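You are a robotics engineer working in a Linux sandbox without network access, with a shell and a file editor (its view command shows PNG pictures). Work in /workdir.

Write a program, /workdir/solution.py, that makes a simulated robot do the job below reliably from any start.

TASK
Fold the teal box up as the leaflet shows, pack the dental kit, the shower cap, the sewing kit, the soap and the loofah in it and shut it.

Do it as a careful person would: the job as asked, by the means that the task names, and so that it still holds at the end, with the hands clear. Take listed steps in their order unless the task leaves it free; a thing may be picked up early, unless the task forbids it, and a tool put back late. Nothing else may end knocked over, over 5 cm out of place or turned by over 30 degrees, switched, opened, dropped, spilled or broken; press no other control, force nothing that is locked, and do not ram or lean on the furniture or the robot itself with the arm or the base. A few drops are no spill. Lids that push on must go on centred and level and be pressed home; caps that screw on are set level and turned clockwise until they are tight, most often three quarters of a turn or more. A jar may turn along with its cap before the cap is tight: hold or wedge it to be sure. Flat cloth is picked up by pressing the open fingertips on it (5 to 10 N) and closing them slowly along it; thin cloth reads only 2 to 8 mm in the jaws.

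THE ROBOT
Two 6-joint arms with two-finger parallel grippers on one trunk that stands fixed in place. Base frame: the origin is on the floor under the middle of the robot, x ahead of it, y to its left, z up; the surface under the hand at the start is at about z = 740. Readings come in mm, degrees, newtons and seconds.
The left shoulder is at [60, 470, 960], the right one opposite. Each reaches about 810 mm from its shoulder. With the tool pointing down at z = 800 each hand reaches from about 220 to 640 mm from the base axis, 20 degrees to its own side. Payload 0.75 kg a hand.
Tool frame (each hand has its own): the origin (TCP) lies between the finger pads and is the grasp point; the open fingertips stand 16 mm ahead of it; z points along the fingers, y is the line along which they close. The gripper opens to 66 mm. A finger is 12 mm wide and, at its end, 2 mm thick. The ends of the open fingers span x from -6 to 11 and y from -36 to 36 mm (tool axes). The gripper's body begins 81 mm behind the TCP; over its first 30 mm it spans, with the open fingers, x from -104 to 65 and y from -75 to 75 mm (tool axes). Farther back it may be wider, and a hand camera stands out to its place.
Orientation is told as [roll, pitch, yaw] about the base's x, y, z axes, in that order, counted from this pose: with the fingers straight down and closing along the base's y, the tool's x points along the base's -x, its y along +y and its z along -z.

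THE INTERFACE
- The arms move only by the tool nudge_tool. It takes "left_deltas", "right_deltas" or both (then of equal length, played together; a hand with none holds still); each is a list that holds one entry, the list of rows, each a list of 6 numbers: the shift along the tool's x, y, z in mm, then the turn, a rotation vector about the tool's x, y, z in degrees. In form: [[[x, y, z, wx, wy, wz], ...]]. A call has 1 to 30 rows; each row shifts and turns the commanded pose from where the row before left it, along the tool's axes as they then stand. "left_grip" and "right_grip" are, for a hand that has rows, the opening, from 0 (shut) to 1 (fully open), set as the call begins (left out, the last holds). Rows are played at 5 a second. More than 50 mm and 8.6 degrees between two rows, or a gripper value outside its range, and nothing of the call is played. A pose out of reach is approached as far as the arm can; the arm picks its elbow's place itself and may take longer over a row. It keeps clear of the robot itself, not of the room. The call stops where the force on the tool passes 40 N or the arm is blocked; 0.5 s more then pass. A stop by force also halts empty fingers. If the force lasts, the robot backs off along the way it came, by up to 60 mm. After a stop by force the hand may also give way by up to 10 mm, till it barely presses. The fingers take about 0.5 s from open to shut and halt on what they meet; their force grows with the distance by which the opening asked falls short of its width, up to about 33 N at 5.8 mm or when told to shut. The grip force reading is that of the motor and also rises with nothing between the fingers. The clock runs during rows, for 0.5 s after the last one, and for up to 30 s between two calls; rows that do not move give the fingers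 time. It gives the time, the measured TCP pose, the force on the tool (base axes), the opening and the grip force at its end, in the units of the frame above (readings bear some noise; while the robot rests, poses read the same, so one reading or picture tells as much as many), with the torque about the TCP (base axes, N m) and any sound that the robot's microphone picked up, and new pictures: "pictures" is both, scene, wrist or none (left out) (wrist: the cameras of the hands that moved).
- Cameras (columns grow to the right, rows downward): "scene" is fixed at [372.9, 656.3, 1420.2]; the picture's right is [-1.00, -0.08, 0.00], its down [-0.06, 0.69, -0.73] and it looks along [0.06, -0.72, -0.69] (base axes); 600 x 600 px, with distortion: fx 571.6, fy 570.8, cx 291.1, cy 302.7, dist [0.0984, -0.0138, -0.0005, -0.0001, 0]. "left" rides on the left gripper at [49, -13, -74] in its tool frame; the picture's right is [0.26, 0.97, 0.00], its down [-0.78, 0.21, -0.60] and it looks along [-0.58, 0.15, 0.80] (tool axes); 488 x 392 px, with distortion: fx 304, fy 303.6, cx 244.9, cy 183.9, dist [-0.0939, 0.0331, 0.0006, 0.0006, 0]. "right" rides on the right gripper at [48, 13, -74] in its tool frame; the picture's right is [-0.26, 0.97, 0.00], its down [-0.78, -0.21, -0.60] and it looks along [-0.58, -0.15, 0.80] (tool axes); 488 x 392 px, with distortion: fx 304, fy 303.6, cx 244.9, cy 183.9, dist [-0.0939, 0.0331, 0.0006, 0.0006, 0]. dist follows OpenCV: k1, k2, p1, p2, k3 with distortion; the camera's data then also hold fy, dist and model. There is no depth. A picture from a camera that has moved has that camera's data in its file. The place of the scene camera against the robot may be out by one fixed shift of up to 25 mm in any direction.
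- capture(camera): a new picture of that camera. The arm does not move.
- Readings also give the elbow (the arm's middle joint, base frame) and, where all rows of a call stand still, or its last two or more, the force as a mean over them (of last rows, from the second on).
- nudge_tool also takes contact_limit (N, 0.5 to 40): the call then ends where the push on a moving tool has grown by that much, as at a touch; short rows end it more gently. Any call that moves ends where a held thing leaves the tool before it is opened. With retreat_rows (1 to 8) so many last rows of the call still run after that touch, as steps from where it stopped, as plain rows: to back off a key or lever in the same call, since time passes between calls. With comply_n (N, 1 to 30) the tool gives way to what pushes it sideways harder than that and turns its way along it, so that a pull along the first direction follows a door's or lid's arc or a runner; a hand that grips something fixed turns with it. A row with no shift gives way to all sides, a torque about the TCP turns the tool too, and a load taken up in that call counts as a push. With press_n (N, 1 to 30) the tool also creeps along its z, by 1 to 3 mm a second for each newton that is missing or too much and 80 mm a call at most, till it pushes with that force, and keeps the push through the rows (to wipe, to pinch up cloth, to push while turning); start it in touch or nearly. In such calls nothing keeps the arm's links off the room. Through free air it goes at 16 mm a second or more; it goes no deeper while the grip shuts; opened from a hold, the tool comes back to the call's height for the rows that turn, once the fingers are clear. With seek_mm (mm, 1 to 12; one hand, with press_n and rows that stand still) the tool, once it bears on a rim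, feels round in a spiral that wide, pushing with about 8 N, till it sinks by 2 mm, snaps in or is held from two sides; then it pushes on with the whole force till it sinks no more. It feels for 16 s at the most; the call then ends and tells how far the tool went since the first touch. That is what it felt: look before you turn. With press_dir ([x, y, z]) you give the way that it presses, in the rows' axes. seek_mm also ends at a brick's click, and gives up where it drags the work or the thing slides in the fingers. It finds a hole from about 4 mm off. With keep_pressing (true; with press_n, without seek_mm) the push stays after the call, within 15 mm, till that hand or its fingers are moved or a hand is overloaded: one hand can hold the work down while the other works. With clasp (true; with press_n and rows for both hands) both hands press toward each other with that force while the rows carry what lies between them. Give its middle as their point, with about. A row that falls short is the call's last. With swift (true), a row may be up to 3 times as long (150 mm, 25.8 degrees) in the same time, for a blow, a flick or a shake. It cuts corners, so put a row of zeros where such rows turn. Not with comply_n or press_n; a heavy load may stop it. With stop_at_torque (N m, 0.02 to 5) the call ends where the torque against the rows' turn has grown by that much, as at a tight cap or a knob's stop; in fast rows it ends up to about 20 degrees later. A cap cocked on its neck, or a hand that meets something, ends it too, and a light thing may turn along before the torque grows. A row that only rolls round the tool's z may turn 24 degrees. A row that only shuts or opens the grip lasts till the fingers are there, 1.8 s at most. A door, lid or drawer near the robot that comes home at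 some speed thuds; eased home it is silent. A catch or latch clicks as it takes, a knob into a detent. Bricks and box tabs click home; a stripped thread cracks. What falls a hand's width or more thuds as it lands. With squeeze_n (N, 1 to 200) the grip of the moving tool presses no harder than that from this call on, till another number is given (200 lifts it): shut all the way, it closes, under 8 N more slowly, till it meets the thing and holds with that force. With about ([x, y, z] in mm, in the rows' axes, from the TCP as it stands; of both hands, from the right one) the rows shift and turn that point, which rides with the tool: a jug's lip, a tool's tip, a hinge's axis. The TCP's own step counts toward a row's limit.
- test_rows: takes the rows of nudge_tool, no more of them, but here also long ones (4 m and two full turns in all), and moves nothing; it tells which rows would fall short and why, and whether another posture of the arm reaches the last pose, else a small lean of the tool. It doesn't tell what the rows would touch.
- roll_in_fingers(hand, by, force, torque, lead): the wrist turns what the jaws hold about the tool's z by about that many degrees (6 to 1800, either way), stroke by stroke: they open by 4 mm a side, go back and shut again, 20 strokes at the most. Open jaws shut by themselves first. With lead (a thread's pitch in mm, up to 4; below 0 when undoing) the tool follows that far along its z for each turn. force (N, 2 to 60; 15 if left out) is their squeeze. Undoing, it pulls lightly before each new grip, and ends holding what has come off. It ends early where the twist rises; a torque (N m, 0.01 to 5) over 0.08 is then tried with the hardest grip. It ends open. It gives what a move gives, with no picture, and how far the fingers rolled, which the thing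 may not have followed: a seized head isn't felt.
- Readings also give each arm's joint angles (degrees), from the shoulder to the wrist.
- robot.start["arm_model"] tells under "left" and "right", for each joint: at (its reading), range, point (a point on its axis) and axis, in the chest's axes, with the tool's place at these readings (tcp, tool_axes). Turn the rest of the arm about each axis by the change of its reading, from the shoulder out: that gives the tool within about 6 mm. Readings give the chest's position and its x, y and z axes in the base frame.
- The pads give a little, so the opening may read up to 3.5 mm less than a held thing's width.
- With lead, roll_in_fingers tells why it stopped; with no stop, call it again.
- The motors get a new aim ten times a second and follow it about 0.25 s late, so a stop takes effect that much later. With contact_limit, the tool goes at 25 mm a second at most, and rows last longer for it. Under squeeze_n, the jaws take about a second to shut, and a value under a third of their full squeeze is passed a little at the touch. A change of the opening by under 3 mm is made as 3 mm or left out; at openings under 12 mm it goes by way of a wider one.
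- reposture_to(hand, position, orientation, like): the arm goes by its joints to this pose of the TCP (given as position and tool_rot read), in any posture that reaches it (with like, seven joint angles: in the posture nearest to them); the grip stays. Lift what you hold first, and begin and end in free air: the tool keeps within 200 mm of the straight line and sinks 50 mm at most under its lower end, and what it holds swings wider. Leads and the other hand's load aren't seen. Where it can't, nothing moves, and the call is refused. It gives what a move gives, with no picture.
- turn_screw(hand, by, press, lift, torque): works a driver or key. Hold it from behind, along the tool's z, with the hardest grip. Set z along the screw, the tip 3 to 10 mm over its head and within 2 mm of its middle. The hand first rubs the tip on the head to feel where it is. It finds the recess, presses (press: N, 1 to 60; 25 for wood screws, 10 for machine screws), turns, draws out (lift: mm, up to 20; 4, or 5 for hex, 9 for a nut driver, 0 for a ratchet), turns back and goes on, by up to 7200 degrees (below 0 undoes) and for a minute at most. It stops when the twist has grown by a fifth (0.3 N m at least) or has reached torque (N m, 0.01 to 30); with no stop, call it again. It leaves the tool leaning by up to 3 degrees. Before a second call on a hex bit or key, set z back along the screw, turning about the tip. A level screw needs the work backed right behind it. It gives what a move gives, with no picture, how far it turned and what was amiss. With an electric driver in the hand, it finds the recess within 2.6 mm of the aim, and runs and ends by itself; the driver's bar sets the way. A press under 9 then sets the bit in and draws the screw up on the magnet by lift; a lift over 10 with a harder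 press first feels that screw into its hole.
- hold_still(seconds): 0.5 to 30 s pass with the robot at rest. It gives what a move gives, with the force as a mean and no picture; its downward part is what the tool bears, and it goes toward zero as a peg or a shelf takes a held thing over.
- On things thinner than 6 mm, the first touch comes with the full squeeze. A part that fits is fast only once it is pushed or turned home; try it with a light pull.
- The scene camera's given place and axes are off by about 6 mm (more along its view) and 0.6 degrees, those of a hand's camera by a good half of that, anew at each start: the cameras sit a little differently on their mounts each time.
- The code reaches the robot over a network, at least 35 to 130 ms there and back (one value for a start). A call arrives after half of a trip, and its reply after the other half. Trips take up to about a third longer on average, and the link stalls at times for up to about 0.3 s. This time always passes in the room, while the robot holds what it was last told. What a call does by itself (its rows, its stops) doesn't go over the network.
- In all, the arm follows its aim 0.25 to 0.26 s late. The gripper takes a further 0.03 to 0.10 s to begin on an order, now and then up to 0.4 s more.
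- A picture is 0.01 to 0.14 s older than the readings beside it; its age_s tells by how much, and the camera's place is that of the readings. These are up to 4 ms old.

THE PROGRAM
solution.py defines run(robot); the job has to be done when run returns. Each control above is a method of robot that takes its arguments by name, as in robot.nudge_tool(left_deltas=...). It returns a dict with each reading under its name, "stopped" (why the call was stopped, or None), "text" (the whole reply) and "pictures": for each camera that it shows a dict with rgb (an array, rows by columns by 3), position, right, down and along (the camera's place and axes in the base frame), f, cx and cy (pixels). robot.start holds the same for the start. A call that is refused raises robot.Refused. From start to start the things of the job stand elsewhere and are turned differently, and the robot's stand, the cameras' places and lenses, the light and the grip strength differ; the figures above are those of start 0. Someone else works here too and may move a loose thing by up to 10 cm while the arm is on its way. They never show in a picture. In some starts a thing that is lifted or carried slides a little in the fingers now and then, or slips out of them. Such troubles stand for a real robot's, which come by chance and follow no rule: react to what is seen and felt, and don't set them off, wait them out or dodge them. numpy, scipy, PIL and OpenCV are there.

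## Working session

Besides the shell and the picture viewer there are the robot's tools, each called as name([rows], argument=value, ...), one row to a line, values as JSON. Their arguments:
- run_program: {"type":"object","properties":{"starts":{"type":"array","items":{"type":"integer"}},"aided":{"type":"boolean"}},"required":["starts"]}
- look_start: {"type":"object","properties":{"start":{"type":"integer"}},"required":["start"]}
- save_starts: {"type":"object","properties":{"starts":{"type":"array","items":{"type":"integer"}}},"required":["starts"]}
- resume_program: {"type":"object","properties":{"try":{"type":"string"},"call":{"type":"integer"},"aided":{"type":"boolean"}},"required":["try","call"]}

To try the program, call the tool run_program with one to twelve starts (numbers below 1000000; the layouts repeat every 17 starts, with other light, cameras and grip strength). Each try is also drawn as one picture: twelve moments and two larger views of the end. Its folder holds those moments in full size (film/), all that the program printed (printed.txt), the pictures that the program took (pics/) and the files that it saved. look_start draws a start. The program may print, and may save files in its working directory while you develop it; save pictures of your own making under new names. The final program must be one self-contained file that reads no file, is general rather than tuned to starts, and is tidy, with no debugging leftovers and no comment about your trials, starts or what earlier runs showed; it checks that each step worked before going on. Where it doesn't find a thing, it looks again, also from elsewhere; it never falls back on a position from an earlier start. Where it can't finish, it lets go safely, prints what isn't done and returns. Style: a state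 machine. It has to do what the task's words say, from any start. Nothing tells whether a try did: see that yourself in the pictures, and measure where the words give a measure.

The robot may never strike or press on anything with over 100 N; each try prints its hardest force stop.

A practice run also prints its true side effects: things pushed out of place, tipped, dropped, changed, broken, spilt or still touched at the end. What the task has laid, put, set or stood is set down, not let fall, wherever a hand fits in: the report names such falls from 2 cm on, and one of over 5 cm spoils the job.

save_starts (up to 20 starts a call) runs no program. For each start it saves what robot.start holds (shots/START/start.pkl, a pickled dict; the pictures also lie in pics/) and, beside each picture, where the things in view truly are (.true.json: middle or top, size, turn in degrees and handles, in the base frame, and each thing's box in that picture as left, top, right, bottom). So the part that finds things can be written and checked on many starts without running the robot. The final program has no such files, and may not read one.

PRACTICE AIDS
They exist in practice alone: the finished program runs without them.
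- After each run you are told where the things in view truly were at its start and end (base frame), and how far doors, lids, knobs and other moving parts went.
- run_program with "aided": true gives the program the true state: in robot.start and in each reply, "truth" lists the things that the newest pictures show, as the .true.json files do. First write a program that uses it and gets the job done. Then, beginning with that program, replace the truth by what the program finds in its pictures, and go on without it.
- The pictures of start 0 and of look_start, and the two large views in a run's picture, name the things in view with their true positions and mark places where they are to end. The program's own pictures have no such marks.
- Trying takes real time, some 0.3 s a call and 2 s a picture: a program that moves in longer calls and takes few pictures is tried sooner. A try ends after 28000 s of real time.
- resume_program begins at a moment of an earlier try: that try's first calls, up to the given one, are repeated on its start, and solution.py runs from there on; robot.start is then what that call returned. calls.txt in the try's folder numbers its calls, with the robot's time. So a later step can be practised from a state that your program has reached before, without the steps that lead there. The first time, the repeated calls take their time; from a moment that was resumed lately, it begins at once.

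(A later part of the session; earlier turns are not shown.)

```bash
cd /workdir && cat src/p3_vision.py src/p4_motion.py
```

```text
# ------------------------------------------------------------------ seeing

def hulls(mask):
    """The mask with each patch filled out to its convex hull, over lettering."""
    filled = np.zeros(mask.shape, np.uint8)
    joined = cv2.morphologyEx(np.uint8(mask), cv2.MORPH_CLOSE, np.ones((5, 5)))
    for patch in cv2.findContours(joined, cv2.RETR_EXTERNAL, cv2.CHAIN_APPROX_SIMPLE)[0]:
        cv2.fillConvexPoly(filled, cv2.convexHull(patch), 1)
    return filled > 0


def grown(seeds, mask):
    """The seeds with those patches of the mask that consist of them to a good part."""
    _, labels = cv2.connectedComponents(np.uint8(seeds | mask), connectivity=4)
    share = np.bincount(labels.ravel(), seeds.ravel()) / np.maximum(np.bincount(labels.ravel()), 1)
    return seeds | (share > .12)[labels]


class View:
    """A picture freed of its lens's distortion."""

    def __init__(self, camera, picture, arm=None):
        self.camera = camera
        self.K = np.array([[picture['f'], 0, picture['cx']], [0, picture.get('fy', picture['f']), picture['cy']], [0, 0, 1.]])
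        rgb = cv2.undistort(np.ascontiguousarray(picture['rgb']), self.K, np.array(picture.get('dist', np.zeros(5)), float))
        self.rgb = cv2.GaussianBlur(rgb.astype(np.float32), (0, 0), .7)
        self.given = rigid(picture['position'], np.column_stack([picture[k] for k in ('right', 'down', 'along')]))
        if arm:
            self.q, self.mount = arm.q, inv(arm.reported) @ self.given
        self.maps = {}

    def pose(self, errors):
        """Where the camera truly is, given the errors of its mount (6) and of its arm's joints (6)."""
        if self.camera == 'scene':
            return self.given @ twist(errors)
        return fk(self.camera, self.q + errors[6:]) @ self.mount @ twist(errors)

    def project(self, pose, points):
        p = (points - pose[:3, 3]) @ (pose[:3, :3] @ self.K.T)
        return p[..., :2] / np.maximum(p[..., 2:], 1e-3)

    def painted(self, paint):
        """How strongly each pixel shows the paint, and its verdict: 1 this paint, -1 another, about 0 if it cannot be told."""
        if paint not in self.maps:
            hue, saturation, value = cv2.split(cv2.cvtColor(self.rgb, cv2.COLOR_RGB2HSV))
            warm = self.rgb[..., 0] - self.rgb[..., 2]
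            coloured = saturation * value > .25 * value + 5
            if paint is None:
                strength, mine = -value, (value < 110) & (warm > .22 * value + 2)
            else:
                strength = self.rgb @ np.float32(cosd(paint.hue - np.array([0, 120, 240])) * 2 / 3)
                mine = (abs(wrap(hue - paint.hue)) < paint.slack) & (saturation * value > paint.saturation * value + 4)
            other = (value > 110) | (warm > .2 * value + 2) | coloured
            if paint and paint.glossy:
                mine = grown(mine, (abs(wrap(hue - paint.hue)) < paint.slack) & (saturation > paint.saturation * np.interp(value, (170, 220), (1, .4))))
                other = np.where(other & (value < 230), 1, .2) * ~hulls(mine)
            self.maps[paint] = strength, np.where(mine, 1, -1. * other).astype(np.float32)
        return self.maps[paint]

    def paleness(self):
        """High on the table, lower on the yellower walls and floor, and 0 on things that are dark or cold in colour."""
        warmth = np.log((self.rgb[..., 0] + 5) / (self.rgb[..., 2] + 5))
        return np.clip(.38 - warmth, -.25, .25) * (self.rgb.max(-1) > 70) * (warmth > 0)

    def edges(self, paint, pose, points, out, search):
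        """The paint's borders near these silhouette points: which have one, where it is, and its normal (shorter from close by)."""
        strength, verdict = self.painted(paint)
        at = self.project(pose, points)
        normal = self.project(pose, points + .1 * out) - at
        coarse = np.clip(300 / norm(points - pose[:3, 3]), 1, 3)[:, None]
        normal *= coarse / (norm(normal)[:, None] + 1e-9)
        steps = np.arange(-search - 3, search + 3.1, .5)
        n = np.flatnonzero(((at > 0) & (at < verdict.shape[::-1])).all(1))
        x, y = np.moveaxis(at[n, None] + steps[:, None] * normal[n, None], -1, 0)
        s, v = map_coordinates(strength, [y, x], order=1), map_coordinates(verdict, [y, x], order=0)
        fall = s[:, 4:-8] - s[:, 8:-4]
        good = (v[:, :-12] > 0) & (v[:, 12:] < 0) & (fall > 6)
        good[:, 1:-1] &= (fall[:, 1:-1] >= fall[:, :-2]) & (fall[:, 1:-1] >= fall[:, 2:])
        good[:, [0, -1]] = False
        k = np.where(good, fall / (1 + abs(steps[6:-6]) / search), 0).argmax(1)
        found = np.flatnonzero(k)
        n, k = n[found], k[found]
        a, b, c = (fall[found, k + i] for i in (-1, 0, 1))
        offset = steps[k + 6] + .25 * (a - c) / (a - 2 * b + c - 1e-6)
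        return n, at[n] + offset[:, None] * normal[n], normal[n] / coarse[n] ** 2


class Sight:
    """Finds things in views, and the errors of the cameras' places along with them."""
    MOUNT, JOINTS, STAND = [4, 4, 7, .4, .4, .4], [1.5, .5, .5, 2, 2, 2], [15, 15, 15, .7, .7, .7]
    PRIOR = {'left': np.r_[MOUNT, JOINTS], 'right': np.r_[MOUNT, JOINTS], 'scene': np.array(STAND)}

    def __init__(self):
        self.errors = {camera: 0. * prior for camera, prior in self.PRIOR.items()}

    def pose(self, view):
        return view.pose(self.errors[view.camera])

    def match(self, judge, views, samples, state, radius, turn, step):
        """Tries places around a state; samples(state, eye) gives points where judge(view) should be high, and where low."""
        best = None
        for step in (step, step / 3):
            size = max(norm(np.concatenate(samples(state, self.pose(views[0])[:3, 3]))[:, :2] - state[:2]).mean(), step)
            turns = np.linspace(-turn, turn, 2 * int(np.ceil(np.radians(turn) * size / step)) + 1)
            shifts = np.c_[grid(*[np.arange(-(radius // step), radius // step + 1) * step] * 2, [0])]
            score = np.zeros((len(turns), len(shifts)), np.float32)
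            for view in views:
                pose = self.pose(view)
                blur = .4 * step * view.K[0, 0] / max(norm(state[:3] - pose[:3, 3]), 250)
                verdict = cv2.GaussianBlur(judge(view), (0, 0), blur)
                P = pose[:3, :3] @ view.K.T
                moved = np.float32((shifts + state[:3] - pose[:3, 3]) @ P)
                for sign, points in zip((1, -1), samples(state, pose[:3, 3])):
                    points = points[::1 + len(points) // 60] - state[:3]
                    for i, turned in enumerate(np.float32(apply(rot('z', turns), points) @ P)):
                        x, y, z = (moved[:, None, k] + turned[:, k] for k in range(3))
                        z = np.maximum(z, 1e-3)
                        score[i] += sign * cv2.remap(verdict, x / z, y / z, cv2.INTER_NEAREST).mean(1)
            i, j = np.unravel_index(score.argmax(), score.shape)
            state, best = state.copy(), score[i, j]
            state[:2] += shifts[j, :2]
            state[3] += turns[i]
            radius, turn = step, min(turn, np.degrees(step / size))
        return state, best

    def find(self, shape, views, state, radius, turn, step):
        """The rough place of a shape within this radius and turn of a state, and how well it matches."""
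        def samples(s, eye):
            frames = shape.frames(s)
            n, out = shape.silhouette(frames, eye)
            points = shape.rim_points(frames)[n]
            return points - .8 * step * out, points + .8 * step * out
        return self.match(lambda view: view.painted(shape.paint)[1], views, samples, state, radius, turn, step)

    def find_leaflet(self, views, state, radius, turn):
        face = [apply(LEAFLET_FACE, np.c_[p, np.zeros(len(p))]) for p in (LEAFLET_INK, LEAFLET_PAPER)]
        return self.match(lambda view: view.painted(LEAFLET_PAINT)[1], views, lambda s, eye: [apply(stand(s), p) for p in face], state, radius, turn, 9)

    def find_desk(self, views, state):
        """The table's middle and its heading away from the robot."""
        def rim(half):
            return np.c_[np.r_[grid((-1, 1), np.linspace(-.95, .95, 15)), grid(np.linspace(-.95, .95, 14), (-1, 1))] * half, np.zeros(58)]

        for radius, turn, step in ((330, 35, 24), (12, 1, 6)):
            state = self.match(View.paleness, views, lambda s, eye: [apply(stand(s), rim(DESK + d)) for d in (-step - 8, step + 8)], state, radius, turn, step)[0]
        return state

    def fit(self, shape, views, state, modes, searches, calibrate=False):
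        """Fits a shape's silhouettes to the pictures, changing its state along the given modes.

        Gives the state, the share of each mode's uncertainty that remains, and the number of rim points that agree.
        """
        cameras = list(self.errors) if calibrate else []
        z = np.concatenate([np.zeros(len(modes))] + [self.errors[c] / self.PRIOR[c] for c in cameras])
        cuts = np.cumsum([len(modes)] + [len(self.errors[c]) for c in cameras])

        def model(z):
            parts = np.split(z, cuts)
            errors = {**self.errors, **{c: e * self.PRIOR[c] for c, e in zip(cameras, parts[1:])}}
            frames = shape.frames(state + parts[0] @ modes)
            return frames, shape.rim_points(frames), [view.pose(errors[view.camera]) for view in views], errors

        def misses(z):
            _, points, poses, _ = model(z)
            return np.concatenate([((view.project(pose, points[n]) - at) * normal).sum(1)
                                   for view, pose, (n, at, normal) in zip(views, poses, seen)])

        for search in searches:
            frames, points, poses, _ = model(z)
            seen = []
            for view, pose in zip(views, poses):
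                n, out = shape.silhouette(frames, pose[:3, 3])
                found, at, normal = view.edges(shape.paint, pose, points[n], out, search)
                seen.append((n[found], at, normal))
            r = misses(z)
            J = np.column_stack([(misses(z + dz) - r) / .01 for dz in .01 * np.eye(len(z))])
            step = 0 * z
            for _ in range(6):
                weight = .3 / (1 + ((r + J @ step) / max(search / 4, .7)) ** 2) / max(search / 4, 1)
                H = J.T @ (weight[:, None] * J) + np.eye(len(z))
                step = -np.linalg.solve(H, J.T @ (weight * r) + z)
            z = z + step
        self.errors = model(z)[3]
        return state + z[:len(modes)] @ modes, np.sqrt(np.diag(inv(H)))[:len(modes)], int((abs(r + J @ step) < 1.5).sum())

    def follow(self, shape, views, state, radius, turn, bends=[]):
        """Where a shape is now: near its last place, unless it fits clearly better elsewhere within the radius."""
        step = min(14, shape.outlines[0].max() / 3)
        fits = [self.fit(shape, views, guess, shape.modes(x=8, y=8, yaw=4) + bends, (24, 16, 10, 6, 4, 3))
                for guess in (state, self.find(shape, views, state, radius, turn, step)[0])]
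        near, far = self.agreement(shape, views, [f[0] for f in fits])
        return fits[int(far > near + max(.03 * abs(near), 2))]

    def agreement(self, shape, views, states):
        """For each state, the pixels of the shape's paint that it covers, less those of other colours."""
        scores = np.zeros(len(states))
        for view in views:
            pose, verdict = self.pose(view), view.painted(shape.paint)[1][2::6, 2::6]
            y, x = np.nonzero(verdict)
            rays = np.c_[6 * x + 2, 6 * y + 2, np.ones(len(x))] @ (pose[:3, :3] @ inv(view.K)).T
            weight = np.clip((pose[2, 3] - TABLE - 50) / 220, .2, 1) ** 2
            scores += [weight * verdict[y, x] @ shape.covers(shape.frames(s), pose[:3, 3], rays) for s in states]
        return scores
# ------------------------------------------------------------------ moving

MID = (0, 0, TIP)
NO_LOAD = (0, 0, 0, *MID)


class Arm:
    """Turns wanted true tool poses and pushes into commands for soft joints with friction."""
    FRICTION = np.array([.17, .71, .48, .2, .23, .19])
    SAG = np.array([0, -.16, -.07, -.3, -.5, 0])
    STIFFNESS = np.radians([90, 255, 250, 45, 70, 20]) * 1000

    def __init__(self, name, reading):
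        self.name = name
        self.offsets = np.zeros(6)
        self.opening = OPEN
        self.read(reading)
        self.restart()
        self.command = self.setpoint(self.aim, self.load)

    def read(self, reading):
        turn = Rotation.from_euler('xyz', reading[self.name + '_tool_rot'], degrees=True).as_matrix()
        self.reported = rigid(reading[self.name + '_position'], turn) @ DOWN
        self.q = ik(self.name, self.reported)
        self.width = reading[self.name + '_gripper_width']
        self.force = np.linalg.norm(reading[self.name + '_wrist_force'])

    def restart(self):
        """After a stop the robot goes on from where it is."""
        self.command, self.sure = self.reported, False
        self.aim = self.pose()
        self.bias = np.zeros(3)
        self.way = np.zeros(6)
        self.load = np.array(NO_LOAD, float)
        self.last = self.q.copy()

    def pose(self):
        return fk(self.name, self.q + self.offsets)

    def error(self):
        return self.pose()[:3, 3] - self.aim[:3, 3]

    def trim(self):
        """Makes up for the error that the tool has in free air."""
        self.bias = self.bias - np.clip(self.error(), -6, 6)

    def setpoint(self, M, load):
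        """The command that brings the tool to M while it pushes with a load (force, point in the tool frame)."""
        q = ik(self.name, shift(*self.bias) @ M)
        waist, elbow, fore, wrist, tool = links(self.name, q)
        points = np.array([F[:3, 3] for F in (waist, waist, elbow, fore, fore, fore)])
        axes = np.array([F[:3, k] for F, k in ((waist, 2), (waist, 1), (waist, 1), (fore, 2), (fore, 1), (tool, 2))])
        masses = ((points[0] + points[2]) / 2, .8, 2), ((points[2] + points[3]) / 2, .7, 3), (points[3] + M[:3, :3] @ [-6, 0, 80], .8, 6)
        weight = sum(kg * np.cross(at - points, [0, 0, -9.81e-3]) * (np.arange(6) < n)[:, None] for at, kg, n in masses)
        give = np.cross(axes, apply(M, load[3:]) - points) @ load[:3] / self.STIFFNESS
        q -= self.offsets
        moved = abs(q - self.last) > .06
        self.way = np.where(moved, np.sign(q - self.last), self.way)
        self.last = np.where(moved, q, self.last)
        return fk(self.name, q + give + self.SAG * (weight * axes).sum(1) + self.FRICTION * self.way)

    def commands(self, path, load):
        """Commands along a path, over which the load changes evenly to the given one."""
        begin = self.load
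        self.load = begin if load is None else np.array(load, float)
        out = [self.command]
        for i, M in enumerate(path):
            out += line(out[-1], self.setpoint(M, begin + (self.load - begin) * (i + 1) / len(path)), 49, 8.5)
        self.aim = path[-1]
        return out[1:]


def route(hand, A, B, room, wanted=22):
    """Rows from A to B that keep room(poses) at the wanted mm, or at what the ends have; None if there are none."""
    rng = np.random.default_rng(0)
    t = np.linspace(0, 1, 25)[:, None]
    lifts = np.array([0, 40, 90, 150, 220])[:, None] * np.linspace(0, 1, 7)
    up, down = ik(hand, shift(z=lifts) @ A), ik(hand, shift(z=lifts[:, ::-1]) @ B)
    swerves = np.r_[np.zeros((1, 6)), rng.normal(size=(40, 6)) * [16, 12, 12, 20, 15, 30] * rng.uniform(.3, 1.3, (40, 1))]
    tries = np.array([np.r_[u[:-1], u[-1] + t * (d[0] - u[-1]) + np.sin(np.pi * t) * s, d[1:]] for u, d in zip(up, down) for s in swerves])
    poses = fk(hand, tries)
    turn = np.degrees(np.arccos(np.clip((np.einsum('...ij,...ij', poses[:, 1:, :3, :3], poses[:, :-1, :3, :3]) - 1) / 2, -1, 1)))
    rows = np.cumsum(np.c_[np.zeros(len(tries)), np.maximum(norm(np.diff(poses[..., :3, 3], axis=1)) / 42, turn / 7.6) + 1e-6], 1)
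    first, last = room(np.array([A, B]))
    need = np.minimum(wanted, np.minimum(first + 3 * rows, last + 3 * (rows[:, -1:] - rows)) - 2)
    for batch in np.split(np.argsort(rows[:, -1]), [2, 12, 50]):
        for k in batch[(room(poses[batch]) >= need[batch]).all(1)][:1]:
            at = np.linspace(0, rows[k, -1], int(rows[k, -1]) + 2)[1:]
            return list(fk(hand, np.column_stack([np.interp(at, rows[k], q) for q in tries[k].T])))


class Hands:
    """Both arms, with the cameras."""

    def __init__(self, robot):
        self.robot = robot
        self.arm = {h: Arm(h, robot.start) for h in HANDS}
        self.cargo = {h: np.zeros((0, 4)) for h in HANDS}
        self.clicks = 0
        self.take(robot.start)
        self.mount = {v.camera: v.mount for v in self.views if v.camera in HANDS}

    def take(self, reply):
        self.clicks += reply['text'].count('click')
        if 'left_position' in reply:
            self.readings = reply
            for arm in self.arm.values():
                arm.read(reply)
        self.views = [View(c, p, self.arm.get(c)) for c, p in (reply.get('pictures') or {}).items()]
        return reply

    def capture(self, *cameras):
        views = []
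        for camera in cameras:
            self.take(self.robot.capture(camera=camera))
            views += self.views
        return views

    def settle(self, hand):
        """Rows are relative, and stops change the robot's command; in free air a move by the joints sets it anew."""
        arm = self.arm[hand]
        if arm.sure and norm(arm.error()) < 5:
            return
        turn = Rotation.from_matrix((arm.command @ DOWN)[:3, :3]).as_euler('xyz', degrees=True)
        with contextlib.suppress(self.robot.Refused):
            self.take(self.robot.reposture_to(hand=hand, position=arm.command[:3, 3].tolist(), orientation=turn.tolist(),
                                              like=self.readings[hand + '_joint angles']))
            arm.sure = True

    def move(self, paths, loads={}, grips={}, **options):
        """Plays a path for each given hand; raises Blocked where the robot stops."""
        commands = {h: self.arm[h].commands(path, loads.get(h)) for h, path in paths.items()}
        n = max(map(len, commands.values()))
        for i in range(0, n, 30):
            args = {k: v for k, v in options.items() if v is not None}
            for h, c in commands.items():
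                arm = self.arm[h]
                c = [arm.command] + (c + c[-1:] * (n - len(c)))[i:i + 30]
                args[h + '_deltas'] = [[untwist(inv(A) @ B).tolist() for A, B in zip(c, c[1:])]]
                arm.command = c[-1]
                if grips.get(h) is not None:
                    args[h + '_grip'] = grips[h] / OPEN
                    arm.opening = grips[h]
            reply = self.take(self.robot.nudge_tool(**args))
            if reply['stopped'] or 'out of reach' in reply['text']:
                for h in paths:
                    if reply['stopped'] or h + ' hand out of reach' in reply['text']:
                        self.arm[h].restart()
                raise Blocked(reply['stopped'] or 'out of reach')
        return reply

    def go(self, hand, *goals, mm=25., deg=6., least=1, load=None, grip=None, **options):
        """Takes one hand through some poses in straight lines."""
        path = [self.arm[hand].aim]
        for goal in goals:
            path += line(path[-1], goal, mm, deg, least)
        return self.move({hand: path[1:]}, {hand: load}, {hand: grip}, **options)

    def stay(self, hand, rows, **options):
        return self.go(hand, self.arm[hand].aim, least=rows, **options)

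    def room(self, hand, poses, blocks, other=None, opening=OPEN):
        """How far (mm) a hand at these poses keeps from its limits, the blocks and the other arm."""
        balls = arm_balls(hand, poses, np.r_[hand_balls(opening), self.cargo[hand]])
        room = np.minimum(reach(hand, poses, self.arm[hand].offsets) + 8, gap(balls, blocks + [TABLE_TOP]))
        if other is not None:
            room = np.minimum(room, apart(arm_balls(hand, poses), arm_balls(OTHER[hand], other)) - 6)
        return room

    def rest(self, hand, blocks):
        """A pose on the hand's own side, out of the other's way."""
        x, y, z, spin = grid((270, 330, 400), (260, 340, 420, 500), (930, 1000), range(0, 360, 30)).T
        poses = shift(x, y * np.sign(SHOULDER[hand][1]), z) @ rot('z', spin) @ DOWN
        return poses[np.argmax(np.minimum(self.room(hand, poses, blocks), 40) + y / 30 - self.effort(hand, poses) / 4)]

    def travel(self, goals, blocks, grips={}):
        """Takes one hand or both through free air to their goals, by way of their rests if need be."""
        if self.cross(goals, blocks, grips):
            return
        for h in goals:
            self.cross({h: self.rest(h, blocks)}, blocks, {})
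        if not self.cross(goals, blocks, grips):
            raise Failed('no free way for the ' + ' and '.join(goals) + ' hand')

    def cross(self, goals, blocks, grips):
        """Moves the hands together if they can, else in turn; tells whether there was a way."""
        now = {h: self.arm[h].aim for h in HANDS}
        opening = {h: max(self.arm[h].opening, grips.get(h, 0)) for h in HANDS}

        def way(h, other):
            if other is None or apart(arm_balls(h, goals[h]), arm_balls(OTHER[h], other)) > 8:
                return route(h, now[h], goals[h], lambda poses: self.room(h, poses, blocks, other, opening[h]))

        def plans():
            if len(goals) == 2:
                paths = {h: way(h, None) for h in HANDS}
                if all(paths.values()):
                    n = max(map(len, paths.values()))
                    balls = [arm_balls(h, np.array(p + p[-1:] * (n - len(p)))) for h, p in paths.items()]
                    room = apart(*balls)
                    if room.min() >= min(35, room[0] - 1, room[-1] - 1):
                        yield [paths]
                for h, g in OTHER.items():
                    yield [{h: way(h, now[g])}, {g: way(g, goals[h])}]
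            else:
                yield [{h: way(h, now[OTHER[h]]) for h in goals}]

        for plan in plans():
            if all(all(paths.values()) for paths in plan):
                for h in goals:
                    self.arm[h].bias = np.zeros(3)
                for paths in plan:
                    self.move({h: p + p[-1:] for h, p in paths.items()}, dict.fromkeys(paths, NO_LOAD), grips)
                    for h in paths:
                        self.settle(h)
                return True
        return False

    def outlooks(self, hand, target, distances):
        """Tool poses from which the hand's camera looks down at a point."""
        heading, lean, spin, distance = grid(range(0, 360, 45), (8, 25, 42), range(0, 360, 30), distances).T
        M = rot('z', heading) @ rot('y', lean) @ rot('z', spin) @ DOWN
        camera = M @ self.mount[hand]
        M[:, :3, 3] = target - camera[:, :3, 3] - distance[:, None] * camera[:, :3, 2]
        return M[camera[:, 2, 2] < -.55]

    def effort(self, hand, poses):
        """About how many rows it takes to get to these poses."""
        arm = self.arm[hand]
        return (abs(ik(hand, poses) - ik(hand, arm.aim)) / [5, 5, 6, 9, 8, 8]).max(-1)
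```

```bash
cd /workdir && cat src/p5_strokes.py src/p7_pack.py
```

```text
# ------------------------------------------------------------------ the folds
# A stroke is given in the frame of a crease: u across it and out, v along it, w up.

OUTER, INNER = (0, OPEN / 2, TIP), (0, -OPEN / 2 - 1, TIP)
ACROSS = rigid((0, 0, 0), [[0, 1, 0], [1, 0, 0], [0, 0, -1]])
ROLL = 16

# The hand goes through the poses while its point pushes with the force; then it does what the duty names.
Move = namedtuple('Move', 'poses force point grip mm rows duty')


def move(*poses, force=(0, 0, 0), point=OUTER, grip=None, mm=6, rows=1, duty=None):
    return Move(poses, np.array(force, float), np.array(point, float), grip, mm, rows, duty)


def pad(u, v, w, lean=0, roll=0, yaw=0, point=OUTER):
    """The tool pose that has this point of a finger at u, v, w, with the jaws across the crease."""
    return shift(u, v, w) @ rot('z', yaw) @ rot('x', roll) @ rot('y', lean) @ ACROSS @ shift(*-np.array(point, float))


def at_rest(angle):
    """The angle to which a crease springs back from this one."""
    return .585 * angle - 4.5


def corner(s):
    """The corner of the fingertip that has got under the card."""
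    return 6 * s, OPEN / 2, TIP - 12 * sind(ROLL)


def on_edge(u, w, lean, s):
    return pad(u, 12.5 * s, w, lean, -ROLL * s, 10 * s, corner(s))


def on_face(r, angle, s, lean=7):
    lean, roll = np.interp(angle, (105, 165), (lean, max(25, lean + 8))), np.interp(angle, (105, 165), (ROLL, 10))
    return pad(r * cosd(angle) + 1.5 * sind(angle), 6 * s, 1.5 + r * sind(angle) - 1.5 * cosd(angle), lean, -roll * s)


def get_under(length, s, push, lean=7):
    """One corner of a fingertip lifts the card's edge by friction, and the other walks in under it."""
    first, u, w = (-6 * s, OPEN / 2, TIP), length - push / 4, 12 * sind(ROLL)

    def at(u, w, roll, yaw=-10):
        return pad(u, 0, w, lean, roll * s, yaw * s, first)

    return [move(at(length + 12, 45, 3), grip=OPEN),
            move(at(length + 8, 12, 3), mm=9, duty='aim'),
            move(at(length + 7, 0, 3), mm=4),
            move(force=(0, 0, -6), point=first, rows=2, duty='feel'),
            move(at(length + 7, 2, 3), at(length + 1, -.5, 3), point=first, mm=2),
            move(at(u, 0, 3), force=(-push, 0, -4), point=first, mm=2, rows=3, duty='edge'),
            move(at(u, w / 2, -ROLL / 2), force=(-push, 0, -3), point=first, duty='stay low'),
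            move(at(u, w, -ROLL), force=(-push, 0, -3), point=first, duty='stay low'),
            move(at(u, w, -ROLL, 0), on_edge(u, w + 1, lean, s), force=(-push, 0, 0), point=corner(s), mm=25, duty='rise')]


def lift(length, start, s, push, lean):
    """Raises a panel by its edge from where it rests to 55 degrees."""
    def at(angle, out=0):
        return on_edge((length - 2) * cosd(angle) + 1.5 * sind(angle) + out, length * sind(angle), lean + min(8, angle / 1.5), s)

    first = np.degrees(5 / length)
    if start < first:
        moves = get_under(length, s, push, lean)
    else:
        below = max(min(start, 55) - 2 * first, first / 2)
        moves = [move(shift(z=55) @ at(below, 12), grip=OPEN), move(at(below, 12), mm=12)]
    angles = [a for a in (2 * first, 3.2 * first, 25, 35, 45, 55) if a > min(start, 54)]
    return moves + [move(*map(at, angles), force=(-.8 * push, 0, 0), point=corner(s), mm=length / 13)]


def bend(length, r, start, top, press, s, lean):
    """Folds a short panel over to the top angle, so that it springs back to about upright."""
    moves = lift(length, start, s, 10, lean)
    for angles, force in (((78,), (-5, 0, -1)), ((95, 115), (-6, 0, -3)), ((130, 145), (-4, 0, -6)), ((160, 176), (-1, 0, -press))):
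        if angles[0] < top:
            moves.append(move(*[on_face(r, min(a, top), s, lean) for a in angles], force=force))
    last = moves[-1]
    back = [on_face(r, a, s, lean) for a in (150, 125, 100, 80, 60) if at_rest(top) - 30 < a < top]
    return moves + [move(force=last.force, rows=10, duty='gauge'), move(*back, mm=10), move(shift(z=60) @ back[-1], mm=25)]


def twist_ear(start, turn, tilt):
    """Pinches an ear by its upper edge and twists it far round; u, v, w are those of its upright hinge."""
    def at(angle, w=38):
        return rot('z', angle * turn) @ pad(0, 40 * turn, w, roll=tilt * turn, point=MID)

    start = min(start + 15, 80) if start > 10 else -20
    return [move(at(start, 85), grip=60 if start < 60 else 36),
            move(at(start, 62), mm=9, duty='aim'),
            move(at(start), mm=9),
            move(grip=0, rows=3, duty='pinched'),
            move(*map(at, np.linspace(start, 168, 12)[1:]), mm=25),
            move(rows=8, duty='pinched'),
            move(*map(at, np.linspace(168, 90, 6)[1:]), mm=25),
            move(grip=30, rows=2),
            move(at(90, 95), mm=25)]


def raise_front(front, turn, s):
    """Breaks the double crease at the top of the front wall, then raises the wall."""
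    def at(u, w, lean):
        return pad(u, 6 * s, w, lean, -8 * s)

    if turn > 25:
        u = max(51 * cosd(front) + 57 * cosd(front + turn), 56) + 14
        moves = [move(at(u, 90, 8), grip=OPEN), move(at(u, 22, 8), at(62, 30, 5), mm=10)]
    else:
        moves = get_under(107.7, s, 7) + [
            move(on_edge(105, 12, 10, s), on_edge(102, 24, 15, s), on_edge(96, 36, 15, s), force=(-5, 0, 0), point=corner(s), mm=5),
            move(on_edge(84, 40, 8, s), on_edge(74, 38, 5, s), force=(-7, 0, -2), point=corner(s), mm=5)]
    return moves + [move(at(55, 37, 0), at(33, 32, 4), force=(-6, 0, -2), mm=5),
                    move(force=(-5, 0, -2), rows=3),
                    move(at(50, 35, 6), at(74, 28, 12), at(68, 12, 20), mm=9),
                    move(at(58, 4, 22), force=(-5, 0, -1), mm=5),
                    move(at(56, 9, 22), at(53, 17, 22), force=(-7, 0, 3), mm=5),
                    move(at(48, 29, 22), at(40, 39, 22), at(27, 49, 22), force=(-7, 0, -1.5), mm=5),
                    move(at(50, 40, 18), at(66, 28, 12), mm=12),
                    move(at(70, 110, 12), mm=25)]


def roll_over(front, roll):
    """One finger holds the front wall upright while the other rolls the inner wall over the ears and into the slots."""
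    def outer(u, w, lean, opening):
        return pad(u, 0, w, lean, roll, point=(0, opening / 2, TIP))

    def under(angle):
        r = np.interp(angle, (20, 85), (46, 41))
        return outer(r * cosd(angle), 1.5 + r * sind(angle), np.interp(angle, (10, 85), (20, 42)), OPEN)

    def astride(opening, w, lean=0, u=1.5, force=(0, 0, 0), **options):
        return move(outer(u, w, lean, max(opening, 10)), grip=opening, force=force, point=MID, **options)

    start = np.clip(front - 12, 8, 50)
    clear = under(start) @ shift(y=9)
    return [move(clear @ shift(z=-85), grip=OPEN),
            move(clear @ shift(z=-55), mm=10, duty='aim'),
            move(clear, mm=12),
            move(*map(under, np.linspace(start, 85, 7)), force=(-5, 0, 0)),
            *[astride(opening, 42, 42, 3, (-5, 0, -1)) for opening in (59, 52, 45, 39)],
            astride(39, 43, 24, 2, (-4, 0, -2)),
            astride(39, 37, 4, force=(-2, 0, -6)),
            astride(32, 30, force=(-2, 0, -8), rows=3),
            astride(32, 5, force=(-2, 0, -7), mm=4),
            astride(22, 5, force=(-1, 0, -4), rows=3),
            astride(13, 5, force=(0, 0, -3), rows=3),
            astride(0, 5, rows=3),
            move(outer(1.5, 5, 7, 10), outer(1.5, 5, -10, 10), point=MID, grip=0, rows=6, duty='click'),
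            move(rows=2, duty='gripped'),
            move(grip=30, rows=2),
            move(outer(1.5, 20, 0, 10), outer(1.5, 80, 0, 10), mm=20)]


def press_home(v, roll):
    """Presses the top of the front wall down until its tabs click."""
    def at(w):
        return pad(-7, v, w + 2 * abs(sind(roll)), 0, roll, 90, MID)

    return ([move(at(85), grip=0), move(at(65), mm=7, duty='aim'), move(at(55), mm=4)] +
            [move(force=(0, 0, -n), point=MID, rows=4) for n in (12, 22)] + [move(at(65), mm=5), move(at(110), mm=25)])


def tip_up(start, lean, roll):
    """Bends the crease of the back wall, which is held flat, by pushing the tray over by its front wall."""
    def at(angle, out=0):
        return shift(*apply(rot('y', angle), (-175 - out, 0, 35))) @ pad(0, 0, 1.5, -np.interp(angle, (0, 90), (40, lean)), roll, point=MID)

    def push(*angles, force=8, **options):
        return move(*map(at, angles), force=apply(rot('y', angles[-1]), (force, 0, 0)), point=MID, **options)

    moves = [move(shift(z=60) @ at(start, 16), grip=0), move(at(start, 16), mm=12, duty='aim'), move(at(start), mm=4), push(start, rows=3)]
    moves += [push(a - 10, a, mm=11) for a in (15, 35, 55, 75, 92) if a > start + 10]
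    return moves + [push(93, rows=8), push(85, 75, 65, force=6, mm=14), push(55, 45, force=4, mm=12),
                    move(at(45, 12), mm=4), move(shift(z=50) @ at(45, 30), mm=25)]


def shut_lid(back, lid, roll):
    """Draws the lid over by its far corner, squeezes the flap in behind the front wall and presses the lid home."""
    def on(back, lid, inset, lean=0, opening=OPEN):
        a = back + lid
        u = 51.1 * cosd(back) + (163.1 - inset) * cosd(a) + 1.5 * sind(a)
        w = 1.5 + 51.1 * sind(back) + (163.1 - inset) * sind(a) - 1.5 * cosd(a)
        return pad(u, 0, w, lean, roll, point=(0, opening / 2 + 1, TIP))

    def hook(back, lid):
        return shift(z=-22) @ on(back, lid, 0) if back + lid < 90 else on(back, lid, 24)

    def tuck(angle, opening, force=(0, 0, 0), **options):
        angle = max(angle, back + lid)
        return move(on(87, angle - 87, 50, 149 - angle + .6 * (opening - 49), opening), grip=opening, force=force, point=MID, mm=4, **options)

    swing = [(b, l) for b, l in ((55, 3), (65, 7), (75, 10), (85, 12), (90, 22), (90, 34), (90, 43), (90, 52)) if b + l > back + lid]
    if swing:
        start = shift(10) @ hook(back, lid)
        moves = [move(shift(z=80) @ start, grip=OPEN), move(start, mm=15), move(*[hook(*k) for k in swing], force=(-1, 0, -.5), mm=16)]
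    else:
        moves = [move(shift(z=70) @ on(back, lid, 50), grip=OPEN), move(shift(z=25) @ on(back, lid, 50), mm=12)]
    if back + lid < 170:
        moves += [tuck(145, OPEN, np.multiply((1.5, 0, -1.5), bool(swing)), duty='aim'),
                  tuck(148, 58, (4, 0, -2.5), rows=4),
                  tuck(150, 49, (6, 0, -3.5), rows=4, duty='squeeze'),
                  tuck(154, 49, (6, 0, -3), rows=3, duty='squeeze'),
                  tuck(159, 49, (6, 0, -3), rows=3),
                  tuck(169, 49, (6, 0, -2), duty='sunk'),
                  tuck(170, OPEN, (0, 0, -1))]
    return moves + [move(on(90, 85, 48, 5), force=(0, 0, -1.5), mm=4, rows=3, duty='aim'),
                    move(on(90, 89.5, 48, 7), force=(0, 0, -1.5), mm=3),
                    move(force=(0, 0, -1.5), rows=20, duty='release'),
                    move(shift(z=8) @ on(90, 90, 48, 7), mm=4),
                    move(shift(z=90) @ on(90, 90, 48, 7), mm=25)]
# ------------------------------------------------------------------ packing

LONG_SLOTS = np.array([(0., 58)])
SHORT_SLOTS = grid((-42, 42), (17, -38))
PICK_PLAY, PUT_PLAY, STRETCHED = 18, 7, 9
FLOOR = (np.array([0, 5., 0]), np.array([91., 76, 0]))

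Item = namedtuple('Item', 'shape state')
Transfer = namedtuple('Transfer', 'hand grip width goal')


def item_grips(shape):
    """Poses that take an item by two of its sides, in its own frame, with the width between the jaws and a cost.

    Grips that lean or lie off the middle reach farther, and cost more than STRETCHED.
    """
    options = [(axis, roll, off, lean, flip) for axis in (0, 1) if shape.size[axis] < OPEN - 8
               for roll, off, lean, flip in itertools.product(range(-48, 49, 12), (0, .15, .3), (0, -13, 13), (0, 180))
               if (abs(roll) > 30 or not off and not lean) and (shape.size[axis] < 35 or not lean)]
    axis, roll, off, lean, flip = np.array(options).T
    width, length = shape.size[axis.astype(int)], shape.size[1 - axis.astype(int)]
    height = np.maximum(shape.size[2] / 2, 3 + 8 * cosd(roll) + 6 * abs(sind(roll))) + 18 * abs(sind(lean))
    poses = (rot('z', 90 * axis) @ shift(0, -off * length * np.sign(roll), height) @ rot('y', lean) @ rot('x', roll)
             @ ACROSS @ shift(z=8 - TIP) @ rot('z', flip))
    stretch = 20 * off + abs(lean) / 3
    return poses, width, abs(roll) / 8 + np.maximum(width - 48, 0) / 4 + stretch + STRETCHED * (stretch > 0)


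def is_long(shape):
    return shape.size[0] > 100


def outline_points(shape):
    return shape.rim[shape.rim[:, 2] == 0][::2] + [0, 0, shape.size[2] / 2]


def in_box(item, box):
    """Whether an item lies on the floor of the box."""
    points = apply(inv(stand(box)) @ stand(item.state), outline_points(item.shape))
    return (abs(points - FLOOR[0])[:, :2] < FLOOR[1][:2] + 4).all()


def straddles(room, hand, poses, opening, blocks):
    """The room (mm) for a hand that comes straight down to these poses among the blocks."""
    margin = room.free(hand, poses, opening, False)
    for z in (0, 20, 45):
        ok = margin >= ENOUGH
        raised = shift(z=z) @ poses[ok]
        margin[ok] = np.minimum(margin[ok], np.minimum(reach(hand, raised, room.offsets[hand]), 11 + 2 * gap(placed(hand_balls(opening), raised), blocks)))
    return margin


def berths(item, box, packed):
    """Free places for an item on the floor of the box, each with a cost."""
    slots = LONG_SLOTS if is_long(item.shape) else SHORT_SLOTS
    offsets = grid(range(-12, 13, 4), range(-12, 13, 6), range(0, 360, 90))
    if len(slots) == 1:
        offsets = grid((-10, 0, 10), (*range(-120, -100, 5), -8, -4, 0, 4), (0, 180))
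    x, y, yaw = np.concatenate([offsets + [*slot, 0] for slot in slots]).T
    places = stand(box) @ shift(x, y, 3) @ rot('z', yaw)
    points = apply(places, outline_points(item.shape))
    walls = (FLOOR[1][:2] - abs(apply(inv(stand(box)), points) - FLOOR[0])[..., :2]).min((1, 2))
    clear = np.minimum(walls, gap((points, 0), packed))
    cost = np.tile(norm(offsets[:, :2]), len(slots)) / 2 + 8 * (yaw % 180 > 0) - np.minimum(clear, 8) - y / 40
    return places[clear >= 4], cost[clear >= 4]


def ratings(room, shape, blocks, places, play, wanted=True):
    """How well each hand, with each (wanted) grip, gets at an item at each of the places."""
    grips, widths, costs = item_grips(shape)
    margins = np.zeros((len(HANDS), len(grips), len(places)))
    for h, k in np.argwhere(np.broadcast_to(wanted, margins.shape[:2])):
        margins[h, k] = straddles(room, HANDS[h], places @ grips[k], min(OPEN, widths[k] + play), blocks)
    return np.where(margins >= ENOUGH, np.minimum(margins, 20) - costs[:, None] / 2, -np.inf)


def picks(room, shape, blocks, pose):
    """The ratings for taking an item from this pose; a hand stretches only if it has to."""
    rating = ratings(room, shape, blocks, pose[None], PICK_PLAY)
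    plain = item_grips(shape)[2][:, None] < STRETCHED
    return np.where(plain | ~(np.isfinite(rating) & plain).any(1, keepdims=True), rating, -np.inf)


def slot_share(room, shape, pose, blocks, box, places):
    """For each place of the box, the share of the slots to which an item can be taken from this pose; half counts if it needs a new grip."""
    grips, widths, costs = item_grips(shape)
    slots = LONG_SLOTS if is_long(shape) else SHORT_SLOTS
    spots = shift(*slots.T, 3)[:, None] @ rot('z', np.arange(0, 360, 180 if is_long(shape) else 90))
    direct = np.isfinite(picks(room, shape, blocks, pose)[..., 0])
    share = np.zeros((len(places), len(slots)))
    for h, k in np.argwhere(direct | (costs < 3.5)):
        poses = spots @ grips[k]
        clear = gap(placed(hand_balls(widths[k] + PUT_PLAY), poses), BOX.blocks(box, ['base'])) > 2
        for slot, turn in np.argwhere(clear):
            worth = (1 - costs[k] / 60) * (1 if direct[h, k] else .5)
            todo = np.flatnonzero(share[:, slot] < worth)
            share[todo[straddles(room, HANDS[h], places[todo] @ poses[slot, turn], OPEN, []) > ENOUGH + 4], slot] = worth
    return share.mean(1)


def transfer(room, item, blocks, goals, costs, stopovers):
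    """The best way to take an item to one of the goals or, failing that, to a stopover from which it can be done."""
    grips, widths, grip_costs = item_grips(item.shape)
    pick = picks(room, item.shape, blocks, stand(item.state))
    score = pick + ratings(room, item.shape, blocks, goals, PUT_PLAY, np.isfinite(pick[..., 0])) - costs
    if np.isfinite(pick).any() and not np.isfinite(score).any():
        put = ratings(room, item.shape, blocks, goals, PUT_PLAY, grip_costs < STRETCHED) - costs
        goals, there = stopovers, ratings(room, item.shape, blocks, stopovers, PICK_PLAY, np.isfinite(pick[..., 0]) | np.isfinite(put).any(-1))
        onward = (there + put.max(-1, keepdims=True, initial=-np.inf)).max((0, 1))
        score = pick + there + onward - norm(goals[:, :2, 3] - item.state[:2]) / 60
    if np.isfinite(score).any():
        h, k, n = np.unravel_index(score.argmax(), score.shape)
        return Transfer(HANDS[h], grips[k], widths[k], goals[n])
```

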